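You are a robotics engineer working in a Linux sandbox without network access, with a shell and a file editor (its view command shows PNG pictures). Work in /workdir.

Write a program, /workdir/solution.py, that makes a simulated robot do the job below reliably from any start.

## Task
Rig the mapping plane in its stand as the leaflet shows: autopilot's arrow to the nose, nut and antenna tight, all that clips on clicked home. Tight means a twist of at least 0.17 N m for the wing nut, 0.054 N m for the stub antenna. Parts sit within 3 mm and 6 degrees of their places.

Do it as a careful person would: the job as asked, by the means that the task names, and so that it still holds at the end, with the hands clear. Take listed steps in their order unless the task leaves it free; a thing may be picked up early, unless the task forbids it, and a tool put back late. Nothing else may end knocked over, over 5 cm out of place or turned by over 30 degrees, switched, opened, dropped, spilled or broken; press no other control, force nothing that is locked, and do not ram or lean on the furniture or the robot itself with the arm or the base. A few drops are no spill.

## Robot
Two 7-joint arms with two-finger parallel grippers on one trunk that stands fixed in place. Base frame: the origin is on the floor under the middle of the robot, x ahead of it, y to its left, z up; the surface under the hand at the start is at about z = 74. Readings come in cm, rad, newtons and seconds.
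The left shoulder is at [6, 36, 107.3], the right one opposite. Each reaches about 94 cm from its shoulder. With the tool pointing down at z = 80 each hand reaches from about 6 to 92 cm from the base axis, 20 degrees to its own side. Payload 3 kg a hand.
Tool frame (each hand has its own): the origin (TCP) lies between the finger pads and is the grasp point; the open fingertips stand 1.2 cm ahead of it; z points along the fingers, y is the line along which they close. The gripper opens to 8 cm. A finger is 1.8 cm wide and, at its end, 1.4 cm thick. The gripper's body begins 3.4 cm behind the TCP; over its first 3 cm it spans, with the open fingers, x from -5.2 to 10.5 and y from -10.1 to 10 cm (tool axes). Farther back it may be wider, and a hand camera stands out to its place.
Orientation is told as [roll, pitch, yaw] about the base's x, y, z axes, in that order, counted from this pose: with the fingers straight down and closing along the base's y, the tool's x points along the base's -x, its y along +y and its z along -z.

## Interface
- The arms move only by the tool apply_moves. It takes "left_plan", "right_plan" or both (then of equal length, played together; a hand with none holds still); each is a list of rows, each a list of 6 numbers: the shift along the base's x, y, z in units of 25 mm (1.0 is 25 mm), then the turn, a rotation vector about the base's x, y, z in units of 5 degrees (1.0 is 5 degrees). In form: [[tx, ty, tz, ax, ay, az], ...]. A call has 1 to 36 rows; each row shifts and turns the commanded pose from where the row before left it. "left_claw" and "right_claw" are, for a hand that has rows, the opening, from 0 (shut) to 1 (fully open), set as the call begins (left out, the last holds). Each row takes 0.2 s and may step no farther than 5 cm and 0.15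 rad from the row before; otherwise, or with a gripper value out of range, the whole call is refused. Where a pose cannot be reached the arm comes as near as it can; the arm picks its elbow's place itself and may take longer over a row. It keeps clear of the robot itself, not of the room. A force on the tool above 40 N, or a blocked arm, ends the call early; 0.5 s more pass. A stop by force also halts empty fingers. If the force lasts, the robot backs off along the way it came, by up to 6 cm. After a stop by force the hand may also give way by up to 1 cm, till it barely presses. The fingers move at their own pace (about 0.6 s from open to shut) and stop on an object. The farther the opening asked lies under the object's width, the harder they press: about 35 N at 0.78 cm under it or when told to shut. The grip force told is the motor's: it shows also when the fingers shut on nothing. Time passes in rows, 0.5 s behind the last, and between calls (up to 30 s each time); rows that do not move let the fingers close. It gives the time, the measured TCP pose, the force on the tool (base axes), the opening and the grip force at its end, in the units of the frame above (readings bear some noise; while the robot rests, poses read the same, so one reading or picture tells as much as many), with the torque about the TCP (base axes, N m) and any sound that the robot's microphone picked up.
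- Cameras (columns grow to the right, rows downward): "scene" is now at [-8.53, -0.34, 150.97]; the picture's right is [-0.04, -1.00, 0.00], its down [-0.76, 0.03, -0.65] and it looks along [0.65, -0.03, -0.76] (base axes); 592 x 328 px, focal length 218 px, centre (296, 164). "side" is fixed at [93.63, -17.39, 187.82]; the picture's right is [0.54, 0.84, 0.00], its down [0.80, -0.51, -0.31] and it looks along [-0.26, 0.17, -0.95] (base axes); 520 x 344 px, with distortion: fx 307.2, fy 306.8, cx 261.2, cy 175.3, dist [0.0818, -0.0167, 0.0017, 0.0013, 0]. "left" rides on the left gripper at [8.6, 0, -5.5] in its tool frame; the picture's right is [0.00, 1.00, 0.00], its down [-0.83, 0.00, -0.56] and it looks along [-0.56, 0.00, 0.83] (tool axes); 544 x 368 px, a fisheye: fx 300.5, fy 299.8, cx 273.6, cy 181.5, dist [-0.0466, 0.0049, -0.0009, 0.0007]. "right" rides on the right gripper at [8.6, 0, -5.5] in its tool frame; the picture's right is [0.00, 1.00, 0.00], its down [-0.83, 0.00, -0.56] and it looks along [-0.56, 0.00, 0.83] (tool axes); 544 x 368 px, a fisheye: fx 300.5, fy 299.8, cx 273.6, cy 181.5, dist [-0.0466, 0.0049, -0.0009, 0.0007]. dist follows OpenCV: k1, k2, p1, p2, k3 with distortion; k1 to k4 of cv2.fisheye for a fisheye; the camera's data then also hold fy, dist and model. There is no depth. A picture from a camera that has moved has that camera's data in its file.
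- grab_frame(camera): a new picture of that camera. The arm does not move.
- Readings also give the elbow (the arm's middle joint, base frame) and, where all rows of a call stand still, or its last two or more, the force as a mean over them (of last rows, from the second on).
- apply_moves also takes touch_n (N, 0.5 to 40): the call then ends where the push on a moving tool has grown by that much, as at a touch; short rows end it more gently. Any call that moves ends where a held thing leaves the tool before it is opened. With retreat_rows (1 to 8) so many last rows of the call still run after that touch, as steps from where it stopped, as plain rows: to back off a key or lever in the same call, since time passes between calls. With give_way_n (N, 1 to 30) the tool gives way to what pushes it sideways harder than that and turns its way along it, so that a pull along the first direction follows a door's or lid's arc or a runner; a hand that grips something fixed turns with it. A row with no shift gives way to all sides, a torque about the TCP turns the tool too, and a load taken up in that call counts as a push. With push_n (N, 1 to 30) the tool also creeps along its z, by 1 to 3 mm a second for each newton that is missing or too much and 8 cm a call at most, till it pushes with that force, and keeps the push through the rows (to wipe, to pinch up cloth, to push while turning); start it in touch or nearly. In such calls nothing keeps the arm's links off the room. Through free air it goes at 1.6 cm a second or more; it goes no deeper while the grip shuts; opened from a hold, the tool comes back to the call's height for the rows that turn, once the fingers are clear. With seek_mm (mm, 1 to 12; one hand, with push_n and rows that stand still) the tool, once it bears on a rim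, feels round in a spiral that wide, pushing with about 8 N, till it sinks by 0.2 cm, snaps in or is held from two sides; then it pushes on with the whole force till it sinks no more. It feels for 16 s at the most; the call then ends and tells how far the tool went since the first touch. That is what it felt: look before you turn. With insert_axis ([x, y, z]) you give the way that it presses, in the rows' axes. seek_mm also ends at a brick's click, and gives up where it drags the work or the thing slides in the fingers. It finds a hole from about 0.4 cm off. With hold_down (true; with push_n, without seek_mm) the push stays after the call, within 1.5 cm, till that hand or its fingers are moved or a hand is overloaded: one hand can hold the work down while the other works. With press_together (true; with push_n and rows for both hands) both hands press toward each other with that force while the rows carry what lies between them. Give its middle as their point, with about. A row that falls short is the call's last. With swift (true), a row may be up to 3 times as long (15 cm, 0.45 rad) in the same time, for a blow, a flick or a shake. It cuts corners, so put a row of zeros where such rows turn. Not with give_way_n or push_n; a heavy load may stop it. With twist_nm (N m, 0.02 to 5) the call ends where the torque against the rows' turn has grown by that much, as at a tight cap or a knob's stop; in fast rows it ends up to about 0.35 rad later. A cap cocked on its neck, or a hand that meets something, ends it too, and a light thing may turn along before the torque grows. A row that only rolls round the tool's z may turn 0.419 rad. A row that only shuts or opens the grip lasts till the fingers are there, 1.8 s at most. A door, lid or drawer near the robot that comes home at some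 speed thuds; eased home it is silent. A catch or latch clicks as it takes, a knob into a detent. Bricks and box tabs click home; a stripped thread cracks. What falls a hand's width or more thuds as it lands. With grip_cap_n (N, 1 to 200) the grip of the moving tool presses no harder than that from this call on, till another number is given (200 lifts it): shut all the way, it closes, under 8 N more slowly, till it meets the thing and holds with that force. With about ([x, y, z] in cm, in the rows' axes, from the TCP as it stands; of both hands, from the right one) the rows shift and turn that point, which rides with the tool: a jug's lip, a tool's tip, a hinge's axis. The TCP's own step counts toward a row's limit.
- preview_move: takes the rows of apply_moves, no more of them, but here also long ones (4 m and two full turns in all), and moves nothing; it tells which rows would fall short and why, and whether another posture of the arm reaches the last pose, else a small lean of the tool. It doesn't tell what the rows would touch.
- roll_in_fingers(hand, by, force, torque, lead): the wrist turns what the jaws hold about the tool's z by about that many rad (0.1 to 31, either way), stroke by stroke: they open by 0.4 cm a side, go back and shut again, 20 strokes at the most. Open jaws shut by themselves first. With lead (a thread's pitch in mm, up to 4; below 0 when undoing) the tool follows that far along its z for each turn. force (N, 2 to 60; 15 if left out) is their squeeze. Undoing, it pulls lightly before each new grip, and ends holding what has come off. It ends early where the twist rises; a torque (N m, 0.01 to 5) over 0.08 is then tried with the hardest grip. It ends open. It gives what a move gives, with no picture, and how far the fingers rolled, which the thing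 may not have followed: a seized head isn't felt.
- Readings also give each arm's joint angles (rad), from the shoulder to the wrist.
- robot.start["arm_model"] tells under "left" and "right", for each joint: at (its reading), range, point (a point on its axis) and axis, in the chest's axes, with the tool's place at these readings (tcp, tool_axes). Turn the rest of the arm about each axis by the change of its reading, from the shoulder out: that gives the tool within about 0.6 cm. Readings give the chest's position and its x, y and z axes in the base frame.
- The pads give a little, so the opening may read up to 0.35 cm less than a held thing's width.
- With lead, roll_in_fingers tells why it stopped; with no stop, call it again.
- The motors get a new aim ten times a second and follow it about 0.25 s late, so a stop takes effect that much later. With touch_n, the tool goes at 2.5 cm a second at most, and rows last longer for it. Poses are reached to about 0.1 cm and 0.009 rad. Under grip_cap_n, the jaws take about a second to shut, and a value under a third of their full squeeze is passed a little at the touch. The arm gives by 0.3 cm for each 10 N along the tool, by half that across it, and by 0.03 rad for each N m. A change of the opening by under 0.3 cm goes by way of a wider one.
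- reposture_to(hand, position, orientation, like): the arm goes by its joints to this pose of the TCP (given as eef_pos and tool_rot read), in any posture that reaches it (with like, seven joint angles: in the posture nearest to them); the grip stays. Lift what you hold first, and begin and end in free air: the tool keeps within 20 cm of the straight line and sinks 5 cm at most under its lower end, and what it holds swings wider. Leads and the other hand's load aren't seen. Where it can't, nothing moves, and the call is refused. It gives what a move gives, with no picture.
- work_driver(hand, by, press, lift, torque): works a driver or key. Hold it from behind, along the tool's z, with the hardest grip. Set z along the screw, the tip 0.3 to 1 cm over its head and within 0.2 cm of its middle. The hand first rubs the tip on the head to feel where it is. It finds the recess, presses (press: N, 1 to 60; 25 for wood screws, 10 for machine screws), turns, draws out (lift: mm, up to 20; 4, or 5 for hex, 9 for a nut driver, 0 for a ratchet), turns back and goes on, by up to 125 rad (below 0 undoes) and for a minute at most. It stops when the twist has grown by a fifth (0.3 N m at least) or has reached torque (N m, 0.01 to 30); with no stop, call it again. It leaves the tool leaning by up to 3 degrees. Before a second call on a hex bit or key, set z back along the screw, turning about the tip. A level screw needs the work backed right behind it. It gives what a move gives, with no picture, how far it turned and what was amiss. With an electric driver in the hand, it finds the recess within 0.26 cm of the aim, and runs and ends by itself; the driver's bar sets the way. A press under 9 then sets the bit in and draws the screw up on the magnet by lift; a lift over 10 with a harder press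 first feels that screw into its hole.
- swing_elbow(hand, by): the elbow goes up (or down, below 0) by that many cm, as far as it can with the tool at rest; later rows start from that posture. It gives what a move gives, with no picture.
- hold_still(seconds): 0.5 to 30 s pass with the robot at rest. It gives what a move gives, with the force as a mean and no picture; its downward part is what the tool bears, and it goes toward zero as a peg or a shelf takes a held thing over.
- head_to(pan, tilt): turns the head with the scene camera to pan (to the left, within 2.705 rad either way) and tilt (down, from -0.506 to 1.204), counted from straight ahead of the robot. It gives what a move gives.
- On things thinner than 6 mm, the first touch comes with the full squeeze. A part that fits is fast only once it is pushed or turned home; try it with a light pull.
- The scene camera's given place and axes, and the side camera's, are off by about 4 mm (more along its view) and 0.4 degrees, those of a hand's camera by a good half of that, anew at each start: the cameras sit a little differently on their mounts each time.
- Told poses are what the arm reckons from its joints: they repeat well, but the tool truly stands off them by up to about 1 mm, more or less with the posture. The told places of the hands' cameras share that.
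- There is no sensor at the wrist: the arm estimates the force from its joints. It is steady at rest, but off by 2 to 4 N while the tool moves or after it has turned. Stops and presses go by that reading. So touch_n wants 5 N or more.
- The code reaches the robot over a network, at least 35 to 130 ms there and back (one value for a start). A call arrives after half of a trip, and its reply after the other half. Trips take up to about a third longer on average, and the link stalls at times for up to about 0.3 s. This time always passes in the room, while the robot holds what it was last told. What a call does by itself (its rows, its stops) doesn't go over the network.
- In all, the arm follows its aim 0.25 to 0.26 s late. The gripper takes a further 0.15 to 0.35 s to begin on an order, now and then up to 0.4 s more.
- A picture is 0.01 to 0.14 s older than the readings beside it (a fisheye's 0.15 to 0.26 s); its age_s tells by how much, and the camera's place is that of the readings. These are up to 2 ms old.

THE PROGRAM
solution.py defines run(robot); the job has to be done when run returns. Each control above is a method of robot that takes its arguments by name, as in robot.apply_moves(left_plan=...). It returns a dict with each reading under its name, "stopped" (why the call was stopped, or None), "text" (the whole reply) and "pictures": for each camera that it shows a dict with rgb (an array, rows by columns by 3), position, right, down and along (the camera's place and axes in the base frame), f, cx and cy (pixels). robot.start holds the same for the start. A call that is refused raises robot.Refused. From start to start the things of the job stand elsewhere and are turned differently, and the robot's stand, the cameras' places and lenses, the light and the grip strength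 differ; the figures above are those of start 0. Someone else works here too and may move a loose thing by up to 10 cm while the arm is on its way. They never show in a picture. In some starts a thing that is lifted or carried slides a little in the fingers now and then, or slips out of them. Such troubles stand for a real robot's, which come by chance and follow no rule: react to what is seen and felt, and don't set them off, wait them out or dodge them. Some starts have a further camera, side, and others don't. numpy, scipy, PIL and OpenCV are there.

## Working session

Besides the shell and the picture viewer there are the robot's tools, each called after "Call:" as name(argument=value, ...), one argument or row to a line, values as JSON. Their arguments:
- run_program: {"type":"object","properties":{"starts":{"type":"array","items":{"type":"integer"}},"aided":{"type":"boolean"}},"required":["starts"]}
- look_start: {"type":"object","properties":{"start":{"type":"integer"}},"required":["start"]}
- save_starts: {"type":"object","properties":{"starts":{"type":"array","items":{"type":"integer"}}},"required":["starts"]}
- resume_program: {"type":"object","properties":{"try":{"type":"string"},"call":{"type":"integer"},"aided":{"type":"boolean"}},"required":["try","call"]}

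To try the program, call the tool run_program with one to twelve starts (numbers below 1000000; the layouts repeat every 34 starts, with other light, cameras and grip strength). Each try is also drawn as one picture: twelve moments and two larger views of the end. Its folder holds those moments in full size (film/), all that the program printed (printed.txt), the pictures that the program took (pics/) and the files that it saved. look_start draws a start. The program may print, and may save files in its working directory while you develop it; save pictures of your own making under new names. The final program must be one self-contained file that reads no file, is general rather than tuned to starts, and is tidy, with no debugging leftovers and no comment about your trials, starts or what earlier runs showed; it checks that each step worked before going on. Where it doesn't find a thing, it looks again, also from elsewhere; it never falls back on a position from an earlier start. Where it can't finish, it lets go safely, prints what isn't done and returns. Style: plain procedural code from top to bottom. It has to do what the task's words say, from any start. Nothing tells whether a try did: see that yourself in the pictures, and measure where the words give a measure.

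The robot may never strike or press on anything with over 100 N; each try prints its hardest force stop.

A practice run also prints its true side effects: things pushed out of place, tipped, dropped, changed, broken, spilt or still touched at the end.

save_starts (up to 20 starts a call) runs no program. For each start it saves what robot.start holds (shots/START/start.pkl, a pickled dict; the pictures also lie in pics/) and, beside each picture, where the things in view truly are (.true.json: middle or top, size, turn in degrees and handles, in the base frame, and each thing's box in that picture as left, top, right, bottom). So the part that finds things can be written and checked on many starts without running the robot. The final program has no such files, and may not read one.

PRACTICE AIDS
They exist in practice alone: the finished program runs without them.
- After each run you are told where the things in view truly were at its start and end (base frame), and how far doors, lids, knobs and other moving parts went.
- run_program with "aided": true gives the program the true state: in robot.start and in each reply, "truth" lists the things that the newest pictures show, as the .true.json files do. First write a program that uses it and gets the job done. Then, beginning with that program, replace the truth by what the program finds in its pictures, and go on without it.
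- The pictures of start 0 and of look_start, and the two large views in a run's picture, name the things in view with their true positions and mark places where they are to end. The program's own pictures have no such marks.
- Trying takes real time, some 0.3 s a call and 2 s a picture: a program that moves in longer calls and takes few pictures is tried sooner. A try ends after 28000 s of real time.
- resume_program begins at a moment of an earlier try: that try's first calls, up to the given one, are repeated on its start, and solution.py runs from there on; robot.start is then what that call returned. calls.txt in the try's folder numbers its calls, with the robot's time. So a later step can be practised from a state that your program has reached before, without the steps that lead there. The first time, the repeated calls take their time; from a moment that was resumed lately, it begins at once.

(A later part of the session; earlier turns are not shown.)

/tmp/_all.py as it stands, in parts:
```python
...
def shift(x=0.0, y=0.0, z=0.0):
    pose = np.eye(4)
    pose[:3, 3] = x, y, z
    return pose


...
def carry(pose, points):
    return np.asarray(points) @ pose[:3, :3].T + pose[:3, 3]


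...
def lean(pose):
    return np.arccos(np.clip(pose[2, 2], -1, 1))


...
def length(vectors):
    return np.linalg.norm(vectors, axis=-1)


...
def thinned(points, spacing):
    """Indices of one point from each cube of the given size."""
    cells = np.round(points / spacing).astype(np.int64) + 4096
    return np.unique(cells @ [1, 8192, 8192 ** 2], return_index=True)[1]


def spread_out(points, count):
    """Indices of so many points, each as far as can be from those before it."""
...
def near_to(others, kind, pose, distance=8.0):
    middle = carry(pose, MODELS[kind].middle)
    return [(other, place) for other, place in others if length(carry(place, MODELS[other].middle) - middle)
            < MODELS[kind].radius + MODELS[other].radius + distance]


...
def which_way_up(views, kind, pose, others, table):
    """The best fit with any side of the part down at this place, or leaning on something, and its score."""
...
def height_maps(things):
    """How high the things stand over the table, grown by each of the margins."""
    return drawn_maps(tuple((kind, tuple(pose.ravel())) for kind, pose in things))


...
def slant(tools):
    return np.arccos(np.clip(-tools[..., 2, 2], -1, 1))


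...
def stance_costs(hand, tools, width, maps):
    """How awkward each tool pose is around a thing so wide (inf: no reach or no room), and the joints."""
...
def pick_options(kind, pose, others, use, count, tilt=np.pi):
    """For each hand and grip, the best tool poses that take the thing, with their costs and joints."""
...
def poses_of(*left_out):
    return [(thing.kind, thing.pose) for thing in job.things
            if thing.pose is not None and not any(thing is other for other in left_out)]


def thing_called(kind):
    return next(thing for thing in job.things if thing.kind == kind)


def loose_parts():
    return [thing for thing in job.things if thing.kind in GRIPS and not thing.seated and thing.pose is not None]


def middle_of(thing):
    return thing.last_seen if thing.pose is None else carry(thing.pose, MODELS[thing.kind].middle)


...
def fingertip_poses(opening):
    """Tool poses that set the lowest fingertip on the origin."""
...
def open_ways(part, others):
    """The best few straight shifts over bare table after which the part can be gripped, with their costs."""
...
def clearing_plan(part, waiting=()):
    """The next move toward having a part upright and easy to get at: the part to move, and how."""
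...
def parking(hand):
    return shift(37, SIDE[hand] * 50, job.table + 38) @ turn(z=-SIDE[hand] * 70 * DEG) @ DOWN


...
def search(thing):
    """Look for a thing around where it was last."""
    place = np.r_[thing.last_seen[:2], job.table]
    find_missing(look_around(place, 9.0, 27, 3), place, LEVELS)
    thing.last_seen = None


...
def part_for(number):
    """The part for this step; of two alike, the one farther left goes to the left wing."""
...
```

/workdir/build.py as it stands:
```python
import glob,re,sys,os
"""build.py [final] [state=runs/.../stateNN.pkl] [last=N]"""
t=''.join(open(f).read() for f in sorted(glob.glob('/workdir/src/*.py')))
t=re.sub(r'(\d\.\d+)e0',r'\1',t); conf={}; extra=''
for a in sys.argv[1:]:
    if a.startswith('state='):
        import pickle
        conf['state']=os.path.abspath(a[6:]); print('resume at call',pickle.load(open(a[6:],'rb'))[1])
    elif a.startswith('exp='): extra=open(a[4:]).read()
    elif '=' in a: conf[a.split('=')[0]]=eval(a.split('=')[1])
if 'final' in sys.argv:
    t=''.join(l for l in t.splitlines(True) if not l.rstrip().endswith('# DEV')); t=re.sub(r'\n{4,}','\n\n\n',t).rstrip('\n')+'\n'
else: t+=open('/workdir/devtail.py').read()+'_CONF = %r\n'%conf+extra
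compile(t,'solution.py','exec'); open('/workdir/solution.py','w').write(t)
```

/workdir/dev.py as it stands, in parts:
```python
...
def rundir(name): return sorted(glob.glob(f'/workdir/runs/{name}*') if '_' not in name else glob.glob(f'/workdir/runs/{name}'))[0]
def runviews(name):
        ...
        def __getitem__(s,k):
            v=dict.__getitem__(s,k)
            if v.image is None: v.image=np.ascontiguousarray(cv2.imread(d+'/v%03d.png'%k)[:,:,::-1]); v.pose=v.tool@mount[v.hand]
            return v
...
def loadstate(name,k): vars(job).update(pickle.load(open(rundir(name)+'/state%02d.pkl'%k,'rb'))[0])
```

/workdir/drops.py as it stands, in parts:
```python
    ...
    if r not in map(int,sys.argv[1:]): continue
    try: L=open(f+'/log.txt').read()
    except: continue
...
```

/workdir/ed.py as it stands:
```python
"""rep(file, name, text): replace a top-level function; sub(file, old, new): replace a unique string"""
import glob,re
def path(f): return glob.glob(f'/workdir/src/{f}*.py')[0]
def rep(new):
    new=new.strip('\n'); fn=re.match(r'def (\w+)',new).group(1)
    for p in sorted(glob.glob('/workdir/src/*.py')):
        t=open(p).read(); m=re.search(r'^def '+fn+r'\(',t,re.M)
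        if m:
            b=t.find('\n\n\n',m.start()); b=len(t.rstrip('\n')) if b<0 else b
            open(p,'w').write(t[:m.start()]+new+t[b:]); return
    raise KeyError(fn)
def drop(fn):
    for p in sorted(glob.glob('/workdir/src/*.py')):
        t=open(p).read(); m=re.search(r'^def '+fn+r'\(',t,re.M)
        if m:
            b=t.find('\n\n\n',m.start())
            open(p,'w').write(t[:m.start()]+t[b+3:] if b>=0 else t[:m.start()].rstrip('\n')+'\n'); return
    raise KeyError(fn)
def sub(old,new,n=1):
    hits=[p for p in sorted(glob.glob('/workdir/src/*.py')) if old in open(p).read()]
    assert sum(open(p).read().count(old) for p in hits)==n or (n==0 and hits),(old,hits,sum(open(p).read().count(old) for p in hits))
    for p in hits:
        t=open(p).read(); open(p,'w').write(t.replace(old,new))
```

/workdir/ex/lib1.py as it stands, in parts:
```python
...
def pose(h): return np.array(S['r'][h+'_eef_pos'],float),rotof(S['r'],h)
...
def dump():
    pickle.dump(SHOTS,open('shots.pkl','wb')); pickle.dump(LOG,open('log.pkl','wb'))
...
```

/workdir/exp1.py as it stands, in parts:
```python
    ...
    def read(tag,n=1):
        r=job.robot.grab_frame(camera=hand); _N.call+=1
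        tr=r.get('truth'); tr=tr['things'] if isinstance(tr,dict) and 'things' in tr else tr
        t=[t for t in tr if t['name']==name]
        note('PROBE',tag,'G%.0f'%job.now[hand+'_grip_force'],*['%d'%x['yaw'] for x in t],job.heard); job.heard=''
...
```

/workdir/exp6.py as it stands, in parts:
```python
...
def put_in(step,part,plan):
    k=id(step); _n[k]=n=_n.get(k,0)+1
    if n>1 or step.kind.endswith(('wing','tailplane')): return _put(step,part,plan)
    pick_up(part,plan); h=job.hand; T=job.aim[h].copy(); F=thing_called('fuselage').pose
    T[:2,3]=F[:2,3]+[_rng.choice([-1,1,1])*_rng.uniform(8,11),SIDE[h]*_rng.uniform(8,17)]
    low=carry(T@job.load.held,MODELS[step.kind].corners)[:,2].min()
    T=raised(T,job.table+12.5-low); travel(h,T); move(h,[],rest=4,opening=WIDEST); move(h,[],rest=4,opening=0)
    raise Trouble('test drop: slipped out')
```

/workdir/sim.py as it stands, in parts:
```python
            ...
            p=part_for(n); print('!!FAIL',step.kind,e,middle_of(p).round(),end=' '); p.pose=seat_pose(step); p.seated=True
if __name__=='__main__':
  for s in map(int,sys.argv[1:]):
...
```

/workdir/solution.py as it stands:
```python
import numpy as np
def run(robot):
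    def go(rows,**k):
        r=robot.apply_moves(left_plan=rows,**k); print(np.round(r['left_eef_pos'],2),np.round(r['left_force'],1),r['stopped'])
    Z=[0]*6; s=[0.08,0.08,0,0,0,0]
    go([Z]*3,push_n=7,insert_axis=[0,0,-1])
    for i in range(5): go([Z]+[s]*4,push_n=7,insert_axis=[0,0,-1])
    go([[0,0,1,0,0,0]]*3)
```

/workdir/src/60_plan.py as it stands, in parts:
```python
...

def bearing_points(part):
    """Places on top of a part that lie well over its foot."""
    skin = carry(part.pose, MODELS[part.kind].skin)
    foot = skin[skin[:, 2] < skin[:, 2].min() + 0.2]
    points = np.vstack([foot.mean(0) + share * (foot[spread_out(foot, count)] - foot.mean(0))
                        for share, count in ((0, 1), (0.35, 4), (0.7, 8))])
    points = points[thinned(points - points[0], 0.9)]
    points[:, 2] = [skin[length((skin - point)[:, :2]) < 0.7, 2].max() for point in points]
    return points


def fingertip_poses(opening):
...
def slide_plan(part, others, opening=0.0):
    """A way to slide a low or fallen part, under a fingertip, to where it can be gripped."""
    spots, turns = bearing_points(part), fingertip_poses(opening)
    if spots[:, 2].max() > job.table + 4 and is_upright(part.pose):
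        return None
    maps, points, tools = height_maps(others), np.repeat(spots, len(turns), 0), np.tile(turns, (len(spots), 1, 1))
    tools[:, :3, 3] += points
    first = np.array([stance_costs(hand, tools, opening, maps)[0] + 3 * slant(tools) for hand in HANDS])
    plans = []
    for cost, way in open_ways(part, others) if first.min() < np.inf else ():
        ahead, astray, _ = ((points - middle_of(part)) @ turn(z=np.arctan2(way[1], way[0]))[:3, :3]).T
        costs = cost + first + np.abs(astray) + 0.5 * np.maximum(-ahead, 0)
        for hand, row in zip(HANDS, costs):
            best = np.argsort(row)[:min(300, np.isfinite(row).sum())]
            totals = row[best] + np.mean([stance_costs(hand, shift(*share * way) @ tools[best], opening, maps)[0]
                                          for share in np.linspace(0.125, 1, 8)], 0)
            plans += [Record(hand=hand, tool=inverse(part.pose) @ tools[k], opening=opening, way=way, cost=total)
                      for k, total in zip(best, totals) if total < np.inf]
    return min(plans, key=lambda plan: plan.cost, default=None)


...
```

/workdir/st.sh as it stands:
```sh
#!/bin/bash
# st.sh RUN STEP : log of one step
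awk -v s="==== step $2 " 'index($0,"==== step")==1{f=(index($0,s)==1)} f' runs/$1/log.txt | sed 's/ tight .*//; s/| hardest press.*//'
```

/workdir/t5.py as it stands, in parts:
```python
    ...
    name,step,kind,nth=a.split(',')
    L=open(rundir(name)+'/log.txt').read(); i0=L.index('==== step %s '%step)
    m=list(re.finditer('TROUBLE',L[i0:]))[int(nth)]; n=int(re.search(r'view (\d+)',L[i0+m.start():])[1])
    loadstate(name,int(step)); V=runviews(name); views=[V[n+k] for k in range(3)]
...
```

```bash
cd /workdir && cat devtail.py | cut -c1-260; grep -n -A8 "def loadstate" dev.py; grep -n -A4 -E "^def (thinned|spread_out)" src/10_geom.py; ./st.sh 022_start7 12 | grep -E "^pick|^slid|TROUBLE|^examined" | cut -c1-125 | tail -n +16 | head -12
```

```text
# ---- development logging (never part of the final file)
import os as _os, pickle as _pickle, time as _time, glob as _glob, json as _json, traceback as _tb
_START = int(_os.getcwd().split("start")[-1].split("_")[0]) if "start" in _os.getcwd() else -1
_LOG = open("log.txt", "a"); _N = Record(call=0, view=0, step=0, first=0)
def _fmt(x):
    if isinstance(x, np.ndarray): return "[" + " ".join("%.2f" % v for v in x.ravel()) + "]"
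    if isinstance(x, (float, np.floating)): return "%.2f" % x
    if isinstance(x, (tuple, list)): return "(" + " ".join(map(_fmt, x)) + ")"
    return str(x)
def note(*a):
    _LOG.write(" ".join(map(_fmt, a)) + "\n"); _LOG.flush()
_call, _take_view, _rig, _begin, _run = call, take_view, rig, begin, run
_SKIP = ("clock", "left", "right", "chest", "head pan", "stops so far")
def call(control, **a):
    _N.call += 1
    try: r = _call(control, **a)
    except Exception as e:
        note("  !REFUSED", control, repr(e)); _N.call -= 1; raise
    h = a.get("hand") or ("left" if "left_plan" in a else "right" if "right_plan" in a else job.hand)
    extra = [l for l in r["text"].split("\n") if not (l.startswith(_SKIP) and (l.split(":")[0] in r or "joints allow" in l or l.startswith("stops")))]
    extra = [l.replace("the force on the tool changed by as much as was asked", "touch").replace("; the commanded pose now lies on the row's line, as far along as the tool got", "").replace("stopped in ", "").replace(" hand)", ")") for l in extra]
    opts = {k.split("_")[-1] if "claw" in k else k: round(v, 2) if isinstance(v, float) else v for k, v in a.items() if "plan" not in k and k not in ("hand", "position", "orientation", "like", "insert_axis")}
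    note("  #%d %.0fs" % (_N.call, r["clock"]), h[0], len(a.get(h + "_plan", ())) or control, *("%s=%s" % kv for kv in opts.items()), np.array(r[h + "_eef_pos"]), "F", str(r[h + "_force"]).replace(",", ""), "w", r[h + "_gripper_width"], "G%.0f" % r[h + "_grip_
    return r
def take_view(hand):
    v = _take_view(hand); _N.call += 1; _N.view += 1; v.number = _N.view; v.call = _N.call
    cv2.imwrite("v%03d.png" % v.number, v.image[:, :, ::-1])
    with open("views.pkl", "ab") as f: _pickle.dump({**vars(v), "image": None, "things": [(t.kind, t.pose) for t in job.things]}, f)
    note("  view", v.number)
    return v
def rig(k):
    step = STEPS[k]
    if k < _N.first or k > _CONF.get("last", 99) or k not in _CONF.get("steps", range(99)): return
    _pickle.dump(({n: v for n, v in vars(job).items() if n not in ("robot", "now")}, _N.call), open("state%02d.pkl" % k, "wb"))
    note("==== step", k, step.kind, "call", _N.call, "cpu %.0f" % _time.process_time(), "real %.0f" % (_time.time() - _N.t0))
    return _rig(k)
def begin(robot):
    _N.t0 = _time.time()
    if robot.start["clock"] > 1:
        state, _N.call = _pickle.load(open(_CONF["state"], "rb")); vars(job).update(state)
        job.robot, job.now = robot, dict(robot.start); _N.first = int(_CONF["state"][-6:-4])
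        if "left_eef_pos" not in job.now: call("hold_still", seconds=0.5)
    else: _begin(robot)
def run(robot):
    if "clock" not in robot.start: robot.start["clock"] = 99
    try: _run(robot)
    except Exception:
        note("CRASH", _tb.format_exc()); print(_tb.format_exc()[-700:])
    note("==== end", "cpu %.0f" % _time.process_time(), "real %.0f" % (_time.time() - _N.t0))
56:def loadstate(name,k): vars(job).update(pickle.load(open(rundir(name)+'/state%02d.pkl'%k,'rb'))[0])
128:def thinned(points, spacing):
129-    """Indices of one point from each cube of the given size."""
130-    cells = np.round(points / spacing).astype(np.int64) + 4096
131-    return np.unique(cells @ [1, 8192, 8192 ** 2], return_index=True)[1]
132-
--
134:def spread_out(points, count):
135-    """Indices of so many points, each as far as can be from those before it."""
136-    chosen, distance = [], length(points - points.mean(0)) + 1e3
137-    for _ in range(count):
138-        chosen.append(distance.argmax() if distance.max() > 0 else len(chosen) % len(points))
pick clamp left cost -0.96 [0.00 0.00 1.02] w 5.40  tilt 24.00 to [82.00 40.00 74.20] lean 0.17 0.00
TROUBLE the gps is not where it was
examined gps 1.09 [60.30 41.39 74.76] up [-0.00 0.00 1.00] ((1.09 0) (1.09 0) (1.09 0) (1.08 0) (0.86 180) (0.86 180) (0.86 1
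pick clamp left cost 0.97 [-2.00 0.00 1.02] w 5.40  tilt 8.00 to [82.00 40.00 74.20] lean 0.09 0.00
slide pod left [6.89 16.63 0.00] 0.00 tilt 16.00
TROUBLE the finger slipped off the pod
examined pod 0.74 [74.22 16.50 76.53] up [-0.46 -0.87 0.15] ((0.74 81) (0.31 79) (0.17 0) (0.08 180) (0.07 0) (0.04 0) (0.04 
TROUBLE there is no way to get at the pod
examined pod 0.76 [74.22 16.49 76.55] up [-0.46 -0.87 0.15] ((0.76 81) (0.33 79) (0.17 1) (0.07 180) (0.06 0) (0.04 0) (0.04 
TROUBLE there is no way to get at the pod
examined pod 0.75 [74.23 16.47 76.54] up [-0.46 -0.87 0.16] ((0.75 81) (0.35 79) (0.17 0) (0.07 180) (0.06 0) (0.05 0) (0.04 
TROUBLE there is no way to get at the pod
```

```bash
cd /workdir && python - <<'E'
from ed import *
rep('''
def bearing_points(part):
    """The foot of a part, and places on its top that lie well over it."""
    skin = carry(part.pose, MODELS[part.kind].skin)
    foot = skin[skin[:, 2] < skin[:, 2].min() + 0.2]
    points = np.vstack([foot.mean(0) + share * (foot[spread_out(foot, count)] - foot.mean(0))
                        for share, count in ((0, 1), (0.35, 4), (0.7, 8))])
    points = points[thinned(points - points[0], 0.6)]
    points[:, 2] = [skin[length((skin - point)[:, :2]) < 0.7, 2].max(initial=0) for point in points]
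    return foot, points
''')
sub("spots, turns = bearing_points(part), fingertip_poses(opening)","(foot, spots), turns = bearing_points(part), fingertip_poses(opening)")
sub('''        costs = cost + first + np.abs(astray) + 0.5 * np.maximum(-ahead, 0)
''','''        tipping = 0.9 * (points[:, 2] - job.table) - ((foot @ way).max() - points @ way) / length(way)
        costs = cost + first + np.abs(astray) + 0.5 * np.maximum(-ahead, 0) + 6 * np.maximum(tipping, 0)
''')
E
cat > mk.py <<'E'
"""mk.py RUN step pattern nth: state just after the nth match of pattern in that step -> /tmp/stateNN.pkl"""
from sim import *
def mk(name,step,pat,nth=0):
    L=open(rundir(name)+'/log.txt').read(); i0=L.index('==== step %s '%step)
    m=list(re.finditer(pat,L[i0:]))[nth]; n=int(re.search(r'view (\d+)',L[i0+m.start():])[1])
    loadstate(name,int(step)); V=runviews(name); g=lambda k:dict.__getitem__(V,k)
    for t,(k,p) in zip(job.things,g(n).things): t.pose=p
    for t,(k,p) in zip(job.things,g(n-1).things):
        if t.pose is None and p is not None: t.pose=which_way_up([V[n-j] for j in (1,2,3,4)],k,p,near_to(poses_of(t),k,p),job.table)[1]
    v=g(n-1); job.hand=v.hand; job.aim={h:parking(h) for h in HANDS}; job.aim[v.hand]=v.tool; job.opening[v.hand]=8.; job.bad_spots=[]
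    pickle.dump(({n:x for n,x in vars(job).items() if n not in('robot','now')},v.call),open('/tmp/state%02d.pkl'%int(step),'wb'))
    return v.call
if __name__=='__main__': print(mk(sys.argv[1],sys.argv[2],sys.argv[3],int(sys.argv[4])))
E
cat > /tmp/t.py <<'E'
import sys; sys.path.insert(0,'/workdir')
from mk import *
for name,step,pat,nth in (('022_start7',12,'examined pod 0.74',0),('022_start2',10,'examined servo 0.80',0),('022_start5',8,'examined nut 0.92',0),('022_start3',9,'examined servo 0.70',0)):
    mk(name,step,pat,nth); p=part_for(step); oth=poses_of(p); print(name,middle_of(p)-thing_called('fuselage').pose[:3,3])
    foot,spots=bearing_points(p); print(len(spots),spots[:,2].round(1))
    for o in (0,8.):
        T=fingertip_poses(o); tools=np.tile(T,(len(spots),1,1)); tools[:,:3,3]+=np.repeat(spots,len(T),0)
        print(' open',o,[np.isfinite(stance_costs(h,tools,o,height_maps(oth))[0]).sum() for h in HANDS])
    print(' ways',[(round(c,1),w[:2].round()) for c,w in open_ways(p,oth)][:4])
    r=clearing_plan(p)
    if r: print(' ->',r[0].kind,getattr(r[1],'way',None),getattr(r[1],'opening',None),r[1].cost,(r[0].pose@r[1].tool)[:3,3]-middle_of(r[0]))
E
python /tmp/t.py
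```

```text
022_start7 [ 8.718 21.407  2.6  ]
8 [76.4 76.8 77.  76.6 76.3 78.4 76.5 79.9]
 open 0 [np.int64(1838), np.int64(0)]
 open 8.0 [np.int64(3663), np.int64(11)]
 ways []
022_start2 [8.177 8.403 0.498]
12 [75.1 75.1 75.1 75.1 75.1 75.1 75.1 75.1 75.1 75.1 75.1 75.1]
 open 0 [np.int64(2), np.int64(0)]
 open 8.0 [np.int64(5), np.int64(0)]
 ways [(np.float64(2.8), array([9., 9.])), (np.float64(5.6), array([13., 13.]))]
022_start5 [8.859 8.42  0.709]
8 [75.5 75.5 75.5 75.5 75.5 75.5 75.5 75.5]
 open 0 [np.int64(27), np.int64(0)]
 open 8.0 [np.int64(409), np.int64(54)]
 ways [(np.float64(1.0), array([6., 6.])), (np.float64(1.0), array([6., 2.])), (np.float64(1.5), array([8., 3.])), (np.float64(2.0), array([6., 0.]))]
 -> nut [6.364 6.364 0.   ] 0.0 5.582541579353826 [-0.387 -0.767  2.501]
022_start3 [-5.335 10.224  1.379]
7 [76.7 76.7 76.7 76.7 76.7 76.7 76.7]
 open 0 [np.int64(4), np.int64(12)]
 open 8.0 [np.int64(21), np.int64(19)]
 ways [(np.float64(2.5), array([-12.,   5.])), (np.float64(2.8), array([-13.,   0.])), (np.float64(2.9), array([-4.,  2.])), (np.float64(3.7), array([-6.,  2.]))]
 -> servo [-3.696  1.531  0.   ] 0.0 17.402066888301473 [-0.517 -1.375  2.942]
```

```bash
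cd /workdir && cat > /tmp/t.py <<'E'
import sys; sys.path.insert(0,'/workdir')
from mk import *
mk('022_start7',12,'examined pod 0.74',0); p=[t for t in loose_parts() if t.kind=='pod' and lean(t.pose)>1][0]; oth=poses_of(p); print(p.pose.round(2))
for sh in ((0,0),(5,0),(5,10),(0,20),(-10,35),(-30,0),(0,-60),(-30,-30)):
    q=shift(*sh)@p.pose
    print(sh,[(o.hand[0],round(o.costs[0],1),round(slant(o.tools[0])/DEG)) for o in pick_options('pod',q,[],RIGHTING,1)],[(o.hand[0],round(o.costs[0],1)) for o in pick_options('pod',q,oth,RIGHTING,1)],len(pick_options('pod',q,oth,ASKEW,1)))
for h in GRIPS['pod']:
    if RIGHTING in h.uses: print(h.point,h.ways[0].round(2),(p.pose[:3,:3]@h.ways[0]).round(2),carry(p.pose,h.point).round(1))
E
python /tmp/t.py
```

```text
[[ 0.88 -0.44  0.16 75.48]
 [-0.07  0.21  0.97 14.73]
 [-0.46 -0.87  0.15 75.46]
 [ 0.    0.    0.    1.  ]]
(0, 0) [] [] 0
(5, 0) [] [] 2
(5, 10) [] [] 3
(0, 20) [] [] 0
(-10, 35) [('l', np.float64(1.0), 36), ('l', np.float64(1.0), 38), ('l', np.float64(1.1), 40), ('l', np.float64(1.3), 46)] [('l', np.float64(1.0)), ('l', np.float64(1.0)), ('l', np.float64(1.1)), ('l', np.float64(1.6))] 6
(-30, 0) [('l', np.float64(1.0), 36), ('l', np.float64(1.1), 38), ('l', np.float64(1.2), 40), ('l', np.float64(1.2), 46), ('r', np.float64(1.4), 36), ('r', np.float64(1.5), 38), ('r', np.float64(1.9), 46), ('r', np.float64(2.1), 40)] [('l', np.float64(1.0)), ('l', np.float64(1.1)), ('l', np.float64(1.2)), ('r', np.float64(1.4)), ('r', np.float64(1.5)), ('r', np.float64(2.1))] 12
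(0, -60) [] [] 2
(-30, -30) [('r', np.float64(1.1), 36), ('r', np.float64(1.2), 38), ('r', np.float64(1.2), 40), ('l', np.float64(1.2), 36), ('l', np.float64(1.3), 38), ('l', np.float64(1.4), 40), ('r', np.float64(1.5), 46), ('l', np.float64(1.8), 46)] [] 2
[-0.4   0.    2.17] [0. 1. 0.] [-0.44  0.21 -0.87] [75.5 16.9 76. ]
[-2.8   0.    2.17] [ 0.    0.87 -0.5 ] [-0.46 -0.31 -0.83] [73.4 17.1 77.1]
[-2.8   0.    2.17] [0.   0.87 0.5 ] [-0.3   0.67 -0.68] [73.4 17.1 77.1]
[-2.8   0.    2.17] [ 0.    0.74 -0.67] [-0.44 -0.5  -0.75] [73.4 17.1 77.1]
[-2.8   0.    2.17] [0.   0.74 0.67] [-0.22  0.81 -0.55] [73.4 17.1 77.1]
[-2.8   0.    2.17] [ 0.    0.62 -0.79] [-0.4  -0.64 -0.66] [73.4 17.1 77.1]
[-2.8   0.    2.17] [0.   0.62 0.79] [-0.14  0.9  -0.42] [73.4 17.1 77.1]
[-2.8   0.    2.17] [ 0.    0.53 -0.85] [-0.37 -0.72 -0.59] [73.4 17.1 77.1]
[-2.8   0.    2.17] [0.   0.53 0.85] [-0.1   0.94 -0.33] [73.4 17.1 77.1]
[-2.8   0.    2.17] [ 0.    0.44 -0.9 ] [-0.34 -0.78 -0.52] [73.4 17.1 77.1]
[-2.8   0.    2.17] [0.   0.44 0.9 ] [-0.05  0.97 -0.24] [73.4 17.1 77.1]
[-2.8   0.    2.17] [ 0.    0.26 -0.97] [-0.27 -0.89 -0.37] [73.4 17.1 77.1]
[-2.8   0.    2.17] [0.   0.26 0.97] [ 0.04  1.   -0.08] [73.4 17.1 77.1]
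```

```bash
cd /workdir && python mk.py 022_start5 8 'examined nut 0.92' 0 && python build.py state=/tmp/state08.pkl last=8
```

```text
285
resume at call 285
```

Call:
resume_program(
  try="022_start5",
  call=285,
)

```text
start 5: the program ran to its end; ended at 1177 s after 223 calls; force stops 0; side effects: none; picture: runs/024_start5/film.png
truly, at the start (base frame, cm): plane battery middle [39.9, 30.3, 75.7], turned -53.0 degrees; mapping camera middle [34.0, 14.8, 75.7], turned -151.0 degrees; autopilot middle [36.4, 23.0, 75.6], turned 178.0 degrees; red-banded wing middle [45.1, -38.6, 76.0], turned -17.0 degrees; wing servo middle [54.9, 17.2, 75.4], turned 11.0 degrees; green-banded wing middle [42.2, 58.8, 76.0], turned -46.0 degrees; wing servo middle [55.0, 26.6, 75.4], turned -94.0 degrees; wing clamp middle [64.3, 17.2, 74.4], turned -146.0 degrees; tailplane middle [65.6, -29.8, 74.4], turned 81.0 degrees; bay hatch middle [64.8, 43.5, 75.6], turned -99.0 degrees; gps puck middle [42.4, 16.3, 74.7], turned -137.0 degrees; wing nut middle [42.5, 40.1, 74.7], turned 26.0 degrees; tail fin middle [81.0, -19.0, 78.1], turned -152.0 degrees; stub antenna middle [61.3, -3.0, 77.0], turned 8.0 degrees; motor pod middle [30.1, -8.2, 75.7], turned -116.0 degrees; motor pod middle [45.1, -17.6, 75.7], turned 131.0 degrees
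truly, at the end (base frame, cm): plane battery middle [38.0, 60.0, 75.7], turned -82.0 degrees; mapping camera middle [34.0, 14.8, 75.7], turned -151.0 degrees; autopilot middle [80.0, 42.0, 75.6], turned -91.0 degrees; red-banded wing middle [50.5, -9.2, 83.7], turned -90.0 degrees; wing servo middle [64.0, 32.1, 75.4], turned -51.0 degrees; green-banded wing middle [50.5, 19.2, 83.7], turned -90.0 degrees; wing servo middle [54.9, 28.4, 74.6], turned 4.0 degrees; wing clamp middle [50.5, 5.0, 84.2], turned -90.0 degrees; tailplane middle [65.6, -29.8, 74.4], turned 81.0 degrees; bay hatch middle [64.8, 43.5, 75.6], turned -99.0 degrees; gps puck middle [38.1, 22.5, 74.7], turned -145.0 degrees; wing nut middle [50.5, 5.0, 85.3], turned -91.0 degrees; tail fin middle [81.0, -19.0, 78.1], turned -152.0 degrees; stub antenna middle [78.0, -30.1, 77.0], turned -23.0 degrees; motor pod middle [30.1, -8.2, 75.7], turned -116.0 degrees; motor pod middle [37.3, -21.0, 75.7], turned 131.0 degrees
The plane is rigged.
```

```bash
cd /workdir && grep -E "^pick|^slid|TROUBLE|^examined|push_n|touch_n=6" runs/024_start5/log.txt | cut -c1-115 | head -40
```

```text
slide pod left [-8.31 -3.44 0.00] 0.00 tilt 19.91
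  #292 594s l 15 touch_n=6 [44.68 -16.34 78.77] F [0.0 -1.1 0.0] w 0.00 G18 | row 11 (left): touch
  #293 595s l 6 push_n=7 [43.03 -17.05 78.76] F [0.5 2.0 7.5] w 0.00 G18
  #294 597s l 6 push_n=7 [41.28 -17.64 78.69] F [1.0 -0.3 4.4] w 0.00 G18
  #295 599s l 6 push_n=7 [39.76 -18.35 78.67] F [2.3 -0.5 5.5] w 0.00 G18
  #296 601s l 6 push_n=7 [37.91 -19.12 78.67] F [-0.3 -1.0 5.2] w 0.00 G18
  #297 602s l 5 push_n=7 [36.37 -19.72 78.63] F [1.5 1.1 4.8] w 0.00 G17
slid 0.86
pick winglet right cost -2.68 [0.50 0.00 3.05] w 0.50  tilt 8.00 to [73.73 -39.73 74.20] lean 0.15 0.00
pick battery left cost 0.53 [0.00 0.00 2.95] w 5.20  tilt 30.00 to [38.00 60.00 74.20] lean 0.17 0.00
  #331 666s l 10 touch_n=6 [37.97 60.13 77.69] F [-0.1 -0.5 0.8] w 5.18 G25 | row 5 (left): touch
pick autopilot left cost -1.54 [0.00 0.00 3.35] w 2.80  tilt 16.00 to [64.00 22.00 74.20] lean 0.04 0.00
  #347 694s l 10 touch_n=6 [64.04 22.08 77.92] F [-0.3 0.1 -0.5] w 2.73 G25 | row 8 (left): touch
pick gps right cost 1.10 [0.00 0.00 1.45] w 3.42 ASKEW tilt 42.21 to [36.00 26.00 74.20] lean 0.07 0.00
TROUBLE stopped in row 8 (right hand): the held thing left the tool; the commanded pose is now the measured one
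examined gps 1.10 [38.10 22.48 74.63] up [-0.00 -0.01 1.00] ((1.10 0) (1.10 0) (1.09 0) (1.09 0) (0.86 180) (0.86 1
slide servo left [3.44 8.31 0.00] 0.00 tilt 36.00
  #388 783s l 15 touch_n=6 [56.10 25.98 78.24] F [-1.1 0.2 1.1] w 0.00 G18 | row 7 (left): touch
  #389 785s l 6 push_n=7 [56.69 27.72 78.00] F [-0.7 0.6 3.3] w 0.00 G18
  #390 787s l 6 push_n=7 [57.24 29.38 76.98] F [0.0 0.5 -0.3] w 0.00 G18
TROUBLE the finger slipped off the servo
examined servo 0.69 [54.86 28.44 74.64] up [0.00 1.00 0.00] ((0.69 90) (0.68 90) (0.56 90) (0.55 90) (0.50 90) (0.5
pick autopilot left cost -2.55 [0.00 0.00 3.35] w 2.80  tilt 0.01 to [80.00 42.00 74.20] lean 0.01 0.00
  #421 856s l 10 touch_n=6 [80.07 42.03 78.12] F [1.6 0.2 0.4] w 2.70 G25 | row 8 (left): touch
slide nut left [6.36 6.36 0.00] 0.00 tilt 32.11
  #430 870s l 15 touch_n=6 [58.87 12.66 77.30] F [0.3 -0.4 0.7] w 0.00 G20 | row 7 (left): touch
  #431 872s l 6 push_n=7 [60.05 13.80 77.30] F [-2.4 -3.5 8.6] w 0.00 G20
  #432 874s l 6 push_n=7 [61.44 15.38 76.63] F [0.1 -2.2 -0.2] w 0.00 G19
  #433 875s l 5 push_n=7 [62.54 16.26 75.85] F [-5.7 -4.9 7.3] w 0.00 G19
TROUBLE the finger slipped off the nut
examined nut 0.84 [60.00 14.02 74.79] up [-0.00 -0.00 1.00] ((0.84 0) (0.83 0) (0.83 0) (0.83 0) (0.81 180) (0.80 1
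pick nut left cost 1.08 [0.00 0.00 1.45] w 2.72 ASKEW tilt 47.02 to [58.00 54.00 74.20] lean 0.12 0.00
  #466 944s l 10 touch_n=6 [58.39 54.22 76.14] F [1.1 -0.7 -1.5] w 2.42 G25 | row 8 (left): touch
examined nut 0.95 [58.05 53.83 74.75] up [0.00 -0.00 1.00] ((0.95 0) (0.95 0) (0.95 0) (0.94 0) (0.91 180) (0.91 18
pick nut left cost 1.49 [0.00 0.00 1.15] w 2.50  tilt 0.03 to [50.46 5.06 84.62] lean 0.15 0.20
  #494 993s l 14 touch_n=6 [50.53 5.05 86.59] F [1.4 -0.1 -0.5] w 2.39 G25 | row 10 (left): touch
```

```bash
cd /workdir && python build.py final && wc solution.py && awk 'length>120{print FILENAME":"FNR": "$0}' solution.py; grep -n -E "DEBUG|note\(|DEV|open\(|pickle|truth|e0" solution.py; python -m pyflakes solution.py 2>&1 | head; python - <<'E'
import ast,re
t=open('/workdir/solution.py').read(); T=ast.parse(t)
names=[n.name for n in T.body if isinstance(n,(ast.FunctionDef,ast.ClassDef))]+[x.id for n in T.body if isinstance(n,ast.Assign) for x in ast.walk(n.targets[0]) if isinstance(x,ast.Name)]
print([n for n in names if len(re.findall(r'\b'+n+r'\b',t))<2])
for f in ast.walk(T):
    if isinstance(f,ast.FunctionDef):
        st={x.id for x in ast.walk(f) if isinstance(x,ast.Name) and isinstance(x.ctx,ast.Store)}|{a.arg for a in f.args.args}
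        ld={x.id for x in ast.walk(f) if isinstance(x,ast.Name) and isinstance(x.ctx,ast.Load)}
        if st-ld-{'_'}: print(f.name,st-ld-{'_'})
E
```

```text
  2209  13315 107473 solution.py
solution.py:814:         fits = [fit for k, fit in enumerate(fits) if (length(middles[:k] - middles[k]) > 0.6 * MODELS[kind].radius).all()]
solution.py:1187:     + [grip(2.4, 1.32, -2.8, rise=side * rise, uses=[RIGHTING]) for rise in (30, 42, 52, 58, 64, 75) for side in (1, -1)],
solution.py:1367:     worth = (0.4 * np.minimum(room[map_cells(spots)] - model.radius, 5) + 0.2 * np.minimum(headroom[map_cells(spots)], 12)
solution.py:1402:         plan.hand, rocking_path(part.kind, plan.goal, plan.goal @ plan.tool)[::-5], WIDEST, height_maps(others))[0]).all()]
1103:def still_open(costs):
1118:        for some in still_open(costs):
1122:    for some in still_open(costs):
python3.13: No module named pyflakes
['heading', 'run']
```

```bash
cd /workdir && sed -n '1,92p;115,170p' src/50_arms.py
```

```text
# ---------------------------------------------------------------- the arms

HANDS = ("left", "right")
SIDE = {"left": 1, "right": -1}
DOWN = np.diag([-1.0, 1.0, -1.0, 1.0])
WIDEST = 8.0

# All that is known at the moment: the last readings, what each hand was last told, and the things.
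job = Record(robot=None, now={}, arms={}, aim={}, opening={}, mount={}, table=74.0, top=None, things=[],
             hand="left", load=None, heard="", last_view=None, bad_spots=[])


class Trouble(Exception):
    """Something did not work, and may be tried again."""


class Hopeless(Exception):
    """The job cannot go on."""


def call(control, **arguments):
    try:
        reply = getattr(job.robot, control)(**arguments)
    except job.robot.Refused as refusal:
        raise Trouble(str(refusal)) from refusal
    job.now.update(reply)
    job.heard += "".join(line for line in reply["text"].splitlines() if line.startswith("heard"))
    return reply


def tool_pose(hand):
    pose = shift(*job.now[hand + "_eef_pos"])
    pose[:3, :3] = Rotation.from_euler("xyz", job.now[hand + "_tool_rot"]).as_matrix()
    return pose @ DOWN


def arm_poses(hand, joints):
    """For rows of joint angles: the tool's poses, and a point on each joint's axis with that axis."""
    arm = job.arms[hand]
    poses = np.tile(arm.chest, (len(joints), 1, 1))
    points, axes = np.zeros((2, len(joints), 7, 3))
    for k, (point, axis) in enumerate(zip(arm.points, arm.axes)):
        points[:, k], axes[:, k] = poses[:, :3] @ np.r_[point, 1], poses[:, :3, :3] @ axis
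        cross = np.cross(np.eye(3), axis)
        angle = (joints[:, k] - arm.at[k])[:, None, None]
        swing = np.sin(angle) * cross + (1 - np.cos(angle)) * (cross @ cross)
        poses[:, :3] += poses[:, :3, :3] @ swing @ np.c_[np.eye(3), -point]
    return poses @ arm.tool, points, axes


def solve_arm(hand, tools):
    """Joint angles with the elbow up for each tool pose, and how strained they are (inf: out of reach)."""
    arm, side = job.arms[hand], SIDE[hand]
    tools = np.asarray(tools)
    outward = tools[:, :2, 3] - carry(arm.chest, arm.points[0])[:2]
    bearing = np.arctan2(outward[:, 1], outward[:, 0])
    yaw = np.arctan2(-tools[:, 0, 1] - tools[:, 1, 0], tools[:, 1, 1] - tools[:, 0, 0])
    low, high = arm.ranges[:, 0] + 0.1, arm.ranges[:, 1] - 0.1
    low[3], low[5] = 0.68, 0.15
    middle = (low[6] + high[6]) / 2
    joints = np.tile([0, 0.5, 0, 1.7, 0, 0.95, 0], (len(tools), 1))
    joints[:, 0], joints[:, 6] = -side * bearing, middle + wrapped(side * (yaw - bearing) - middle)
    ease = np.array([1, 1, 0.05, 1, 1, 1, 1])
    for _ in range(14):
        poses, points, axes = arm_poses(hand, joints)
        miss = np.hstack([(tools - poses)[:, :3, 3] / 30,
                          np.cross(poses[:, :3, :3], tools[:, :3, :3], axis=1).sum(2) / 2])
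        slopes = np.concatenate([np.cross(axes, poses[:, None, :3, 3] - points) / 30, axes], 2) * ease[:, None]
        step = slopes @ np.linalg.solve(slopes.transpose(0, 2, 1) @ slopes + 0.002 * np.eye(6), miss[..., None])
        joints = np.clip(joints + np.clip(ease * step[..., 0], -0.4, 0.4), low, high)
    slack = np.minimum(joints - low, high - joints)
    strain = (np.maximum(1 - slack / 0.4, 0) ** 2).sum(1) + 0.3 * joints[:, 4] ** 2
    return joints, np.where(length(miss) < 0.002, strain, np.inf)


def joints_now(hand):
    return np.array(job.now[hand + "_joint angles"], float)


def rows_through(start, goals, pace):
    """Rows of apply_moves that lead through the poses in steps of so many cm."""
    rows = []
    for goal in goals:
        way, twist = goal[:3, 3] - start[:3, 3], turn_between(start, goal)
        count = int(max(length(way) / pace, length(twist) / 0.145)) + 1
        rows += [(np.r_[way / 2.5, twist / (5 * DEG)] / count).tolist()] * count
        start = goal
    return rows



def glide(hand, goals, **options):
    """A move through free air that nothing should stop; if it ends off its goal, it is mended once."""
    stopped = move(hand, goals, **options)
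    there = tool_pose(hand)
    if not stopped and max(length((there - goals[-1])[:3, 3]), 10 * length(turn_between(there, goals[-1]))) > 0.28:
        note("mended", (there - goals[-1])[:3, 3], turn_between(there, goals[-1]) / DEG)  # DEV
        move(hand, [], rest=1)
        job.aim[hand] = tool_pose(hand)
        stopped = move(hand, goals[-1:], pace=1.0, rest=1)
    if stopped:
        raise Trouble(stopped)


def move_both(goals, opening):
    plans = {hand + "_plan": rows_through(job.aim[hand], [goals[hand]], 4.5) for hand in HANDS}
    count = max(map(len, plans.values())) + 1
    plans = {name: rows + [[0.0] * 6] * (count - len(rows)) for name, rows in plans.items()}
    stopped = call("apply_moves", **plans, left_claw=opening / WIDEST, right_claw=opening / WIDEST)["stopped"]
    for hand in HANDS:
        short = stopped or length(tool_pose(hand)[:3, 3] - goals[hand][:3, 3]) > 1.0
        job.aim[hand], job.opening[hand] = tool_pose(hand) if short else goals[hand], opening


def reposture(hand, tool, joints):
    """Bring the arm back to its usual posture, in free air."""
    angles = Rotation.from_matrix((tool @ DOWN)[:3, :3]).as_euler("xyz")
    try:
        stopped = call("reposture_to", hand=hand, position=tool[:3, 3].tolist(), orientation=angles.tolist(),
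                       like=joints.tolist())["stopped"]
    except Trouble:
        return
    job.aim[hand] = tool_pose(hand) if stopped else tool


def take_view(hand):
    picture = job.robot.grab_frame(camera=hand)["pictures"][hand]
    tool, told = tool_pose(hand), shift(*picture["position"])
    told[:3, :3] = np.transpose([picture[axis] for axis in ("right", "down", "along")])
    opening = job.now[hand + "_gripper_width"]
    image = np.ascontiguousarray(picture["rgb"], np.uint8)
    view = Record(hand=hand, image=image, table=table_colour(image), tool=tool, told=told,
                  load=[(job.load.part.kind, tool @ job.load.held)] if job.load else [],
                  pose=tool @ job.mount[hand] if hand in job.mount else told,
                  lens=[float(picture[name]) for name in ("f", "fy", "cx", "cy")] + list(map(float, picture["dist"])),
                  fingers=finger_poses(job.opening[hand] if abs(job.opening[hand] - opening) < 0.12 else opening))
    job.last_view = view
    return view
```

```bash
cd /workdir && ls && cat ed.py && awk 'length>120{print FILENAME": "FNR": "$0}' src/*.py; grep -n "heading" src/*.py
```

```text
ba.py
ba2.py
build.py
cam.py
col.py
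col2.py
crop.py
d1.py
d2.py
d3.py
d4.py
dbg1.py
dbg2.py
dbg3.py
dbg4.py
dbg5.py
dbg6.py
dev.py
devtail.py
dims.py
drops.py
e1.py
e2.py
e3.py
e4.py
e5.py
e6.py
e7.py
e8.py
e9.py
ed.py
ex
ex.py
exp1.py
exp2.py
exp3.py
exp4.py
exp5.py
exp6.py
he0.pkl
leaf.py
lf.py
lf2.py
lf3.py
lt1.py
lt2.py
m.pkl
m0.pkl
meas.py
mk.py
mkworld.py
near.py
ov.py
pics
runs
sh.py
shots
sim.py
sm.py
solution.py
sq.py
src
src_bak1
src_bak2
src_bak3
src_bak4
st.sh
start0
t1.py
t2.py
t3.py
t4.py
t5.py
t6.py
t_right.py
tr.py
up.py
v
w0.pkl
worlds.pkl
wy.py
wy2.py
wy3.py
"""rep(file, name, text): replace a top-level function; sub(file, old, new): replace a unique string"""
import glob,re
def path(f): return glob.glob(f'/workdir/src/{f}*.py')[0]
def rep(new):
    new=new.strip('\n'); fn=re.match(r'def (\w+)',new).group(1)
    for p in sorted(glob.glob('/workdir/src/*.py')):
        t=open(p).read(); m=re.search(r'^def '+fn+r'\(',t,re.M)
        if m:
            b=t.find('\n\n\n',m.start()); b=len(t.rstrip('\n')) if b<0 else b
            open(p,'w').write(t[:m.start()]+new+t[b:]); return
    raise KeyError(fn)
def drop(fn):
    for p in sorted(glob.glob('/workdir/src/*.py')):
        t=open(p).read(); m=re.search(r'^def '+fn+r'\(',t,re.M)
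        if m:
            b=t.find('\n\n\n',m.start())
            open(p,'w').write(t[:m.start()]+t[b+3:] if b>=0 else t[:m.start()].rstrip('\n')+'\n'); return
    raise KeyError(fn)
def sub(old,new,n=1):
    hits=[p for p in sorted(glob.glob('/workdir/src/*.py')) if old in open(p).read()]
    assert sum(open(p).read().count(old) for p in hits)==n or (n==0 and hits),(old,hits,sum(open(p).read().count(old) for p in hits))
    for p in hits:
        t=open(p).read(); open(p,'w').write(t.replace(old,new))
src/20_models.py: 34:               box((-22.75e0, -22.07e0), span(1.17e0), (board, 5.71e0)), box((15.03e0, 19.30e0), span(1.18e0), (board, 6.11e0))]
src/20_models.py: 63:     for x, y, long, wide in ((-0.60e0, 9.21e0, 1.8, 0.8), (-0.61e0, 16.49e0, 1.15, 0.6), (-0.61e0, 26.57e0, 1.99e0, 0.6)):
src/40_search.py: 224:         fits = [fit for k, fit in enumerate(fits) if (length(middles[:k] - middles[k]) > 0.6 * MODELS[kind].radius).all()]
src/60_plan.py: 167:     + [grip(2.4, 1.32, -2.8, rise=side * rise, uses=[RIGHTING]) for rise in (30, 42, 52, 58, 64, 75) for side in (1, -1)],
src/60_plan.py: 347:     worth = (0.4 * np.minimum(room[map_cells(spots)] - model.radius, 5) + 0.2 * np.minimum(headroom[map_cells(spots)], 12)
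src/60_plan.py: 382:         plan.hand, rocking_path(part.kind, plan.goal, plan.goal @ plan.tool)[::-5], WIDEST, height_maps(others))[0]).all()]
src/75_look.py: 99:             note("looked for", thing.kind, level, DEBUG[thing.kind][:3], thing.pose is not None and thing.pose[:3, 3])  # DEV
src/75_look.py: 154:     note("refit", thing.kind, pose[:3, 3] - thing.pose[:3, 3], turn_between(thing.pose, pose) / DEG, score, "seen", share)  # DEV
src/75_look.py: 182:     note("in hand", kind, "wide", carry(wide, m) - carry(held, m), turn_between(held, wide) / DEG, agreement(own, kind, wide), "tight",  # DEV
src/80_handle.py: 34:     note("pick", part.kind, hand, "cost", plan.cost, hold.point, "w", hold.width, "ASKEW" * (ASKEW in hold.uses), "tilt", slant(part.pose @ plan.tool) / DEG, "to", plan.goal[:3, 3], "lean", lean(part.pose) / DEG, lean(plan.goal) / DEG)  # DEV
src/10_geom.py:37:def heading(pose):
src/40_search.py:88:    """The places and headings at which the thing, resting that way up, best suits the paints seen."""
src/40_search.py:96:    best, headings = np.full(size, -1.0, np.float32), np.zeros(size, np.float32)
src/40_search.py:105:        headings[score > best] = angle
src/40_search.py:110:        poses.append(shift(*volume.corner + [i * CELL, j * CELL, 0]) @ turn(z=headings[i, j])
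```

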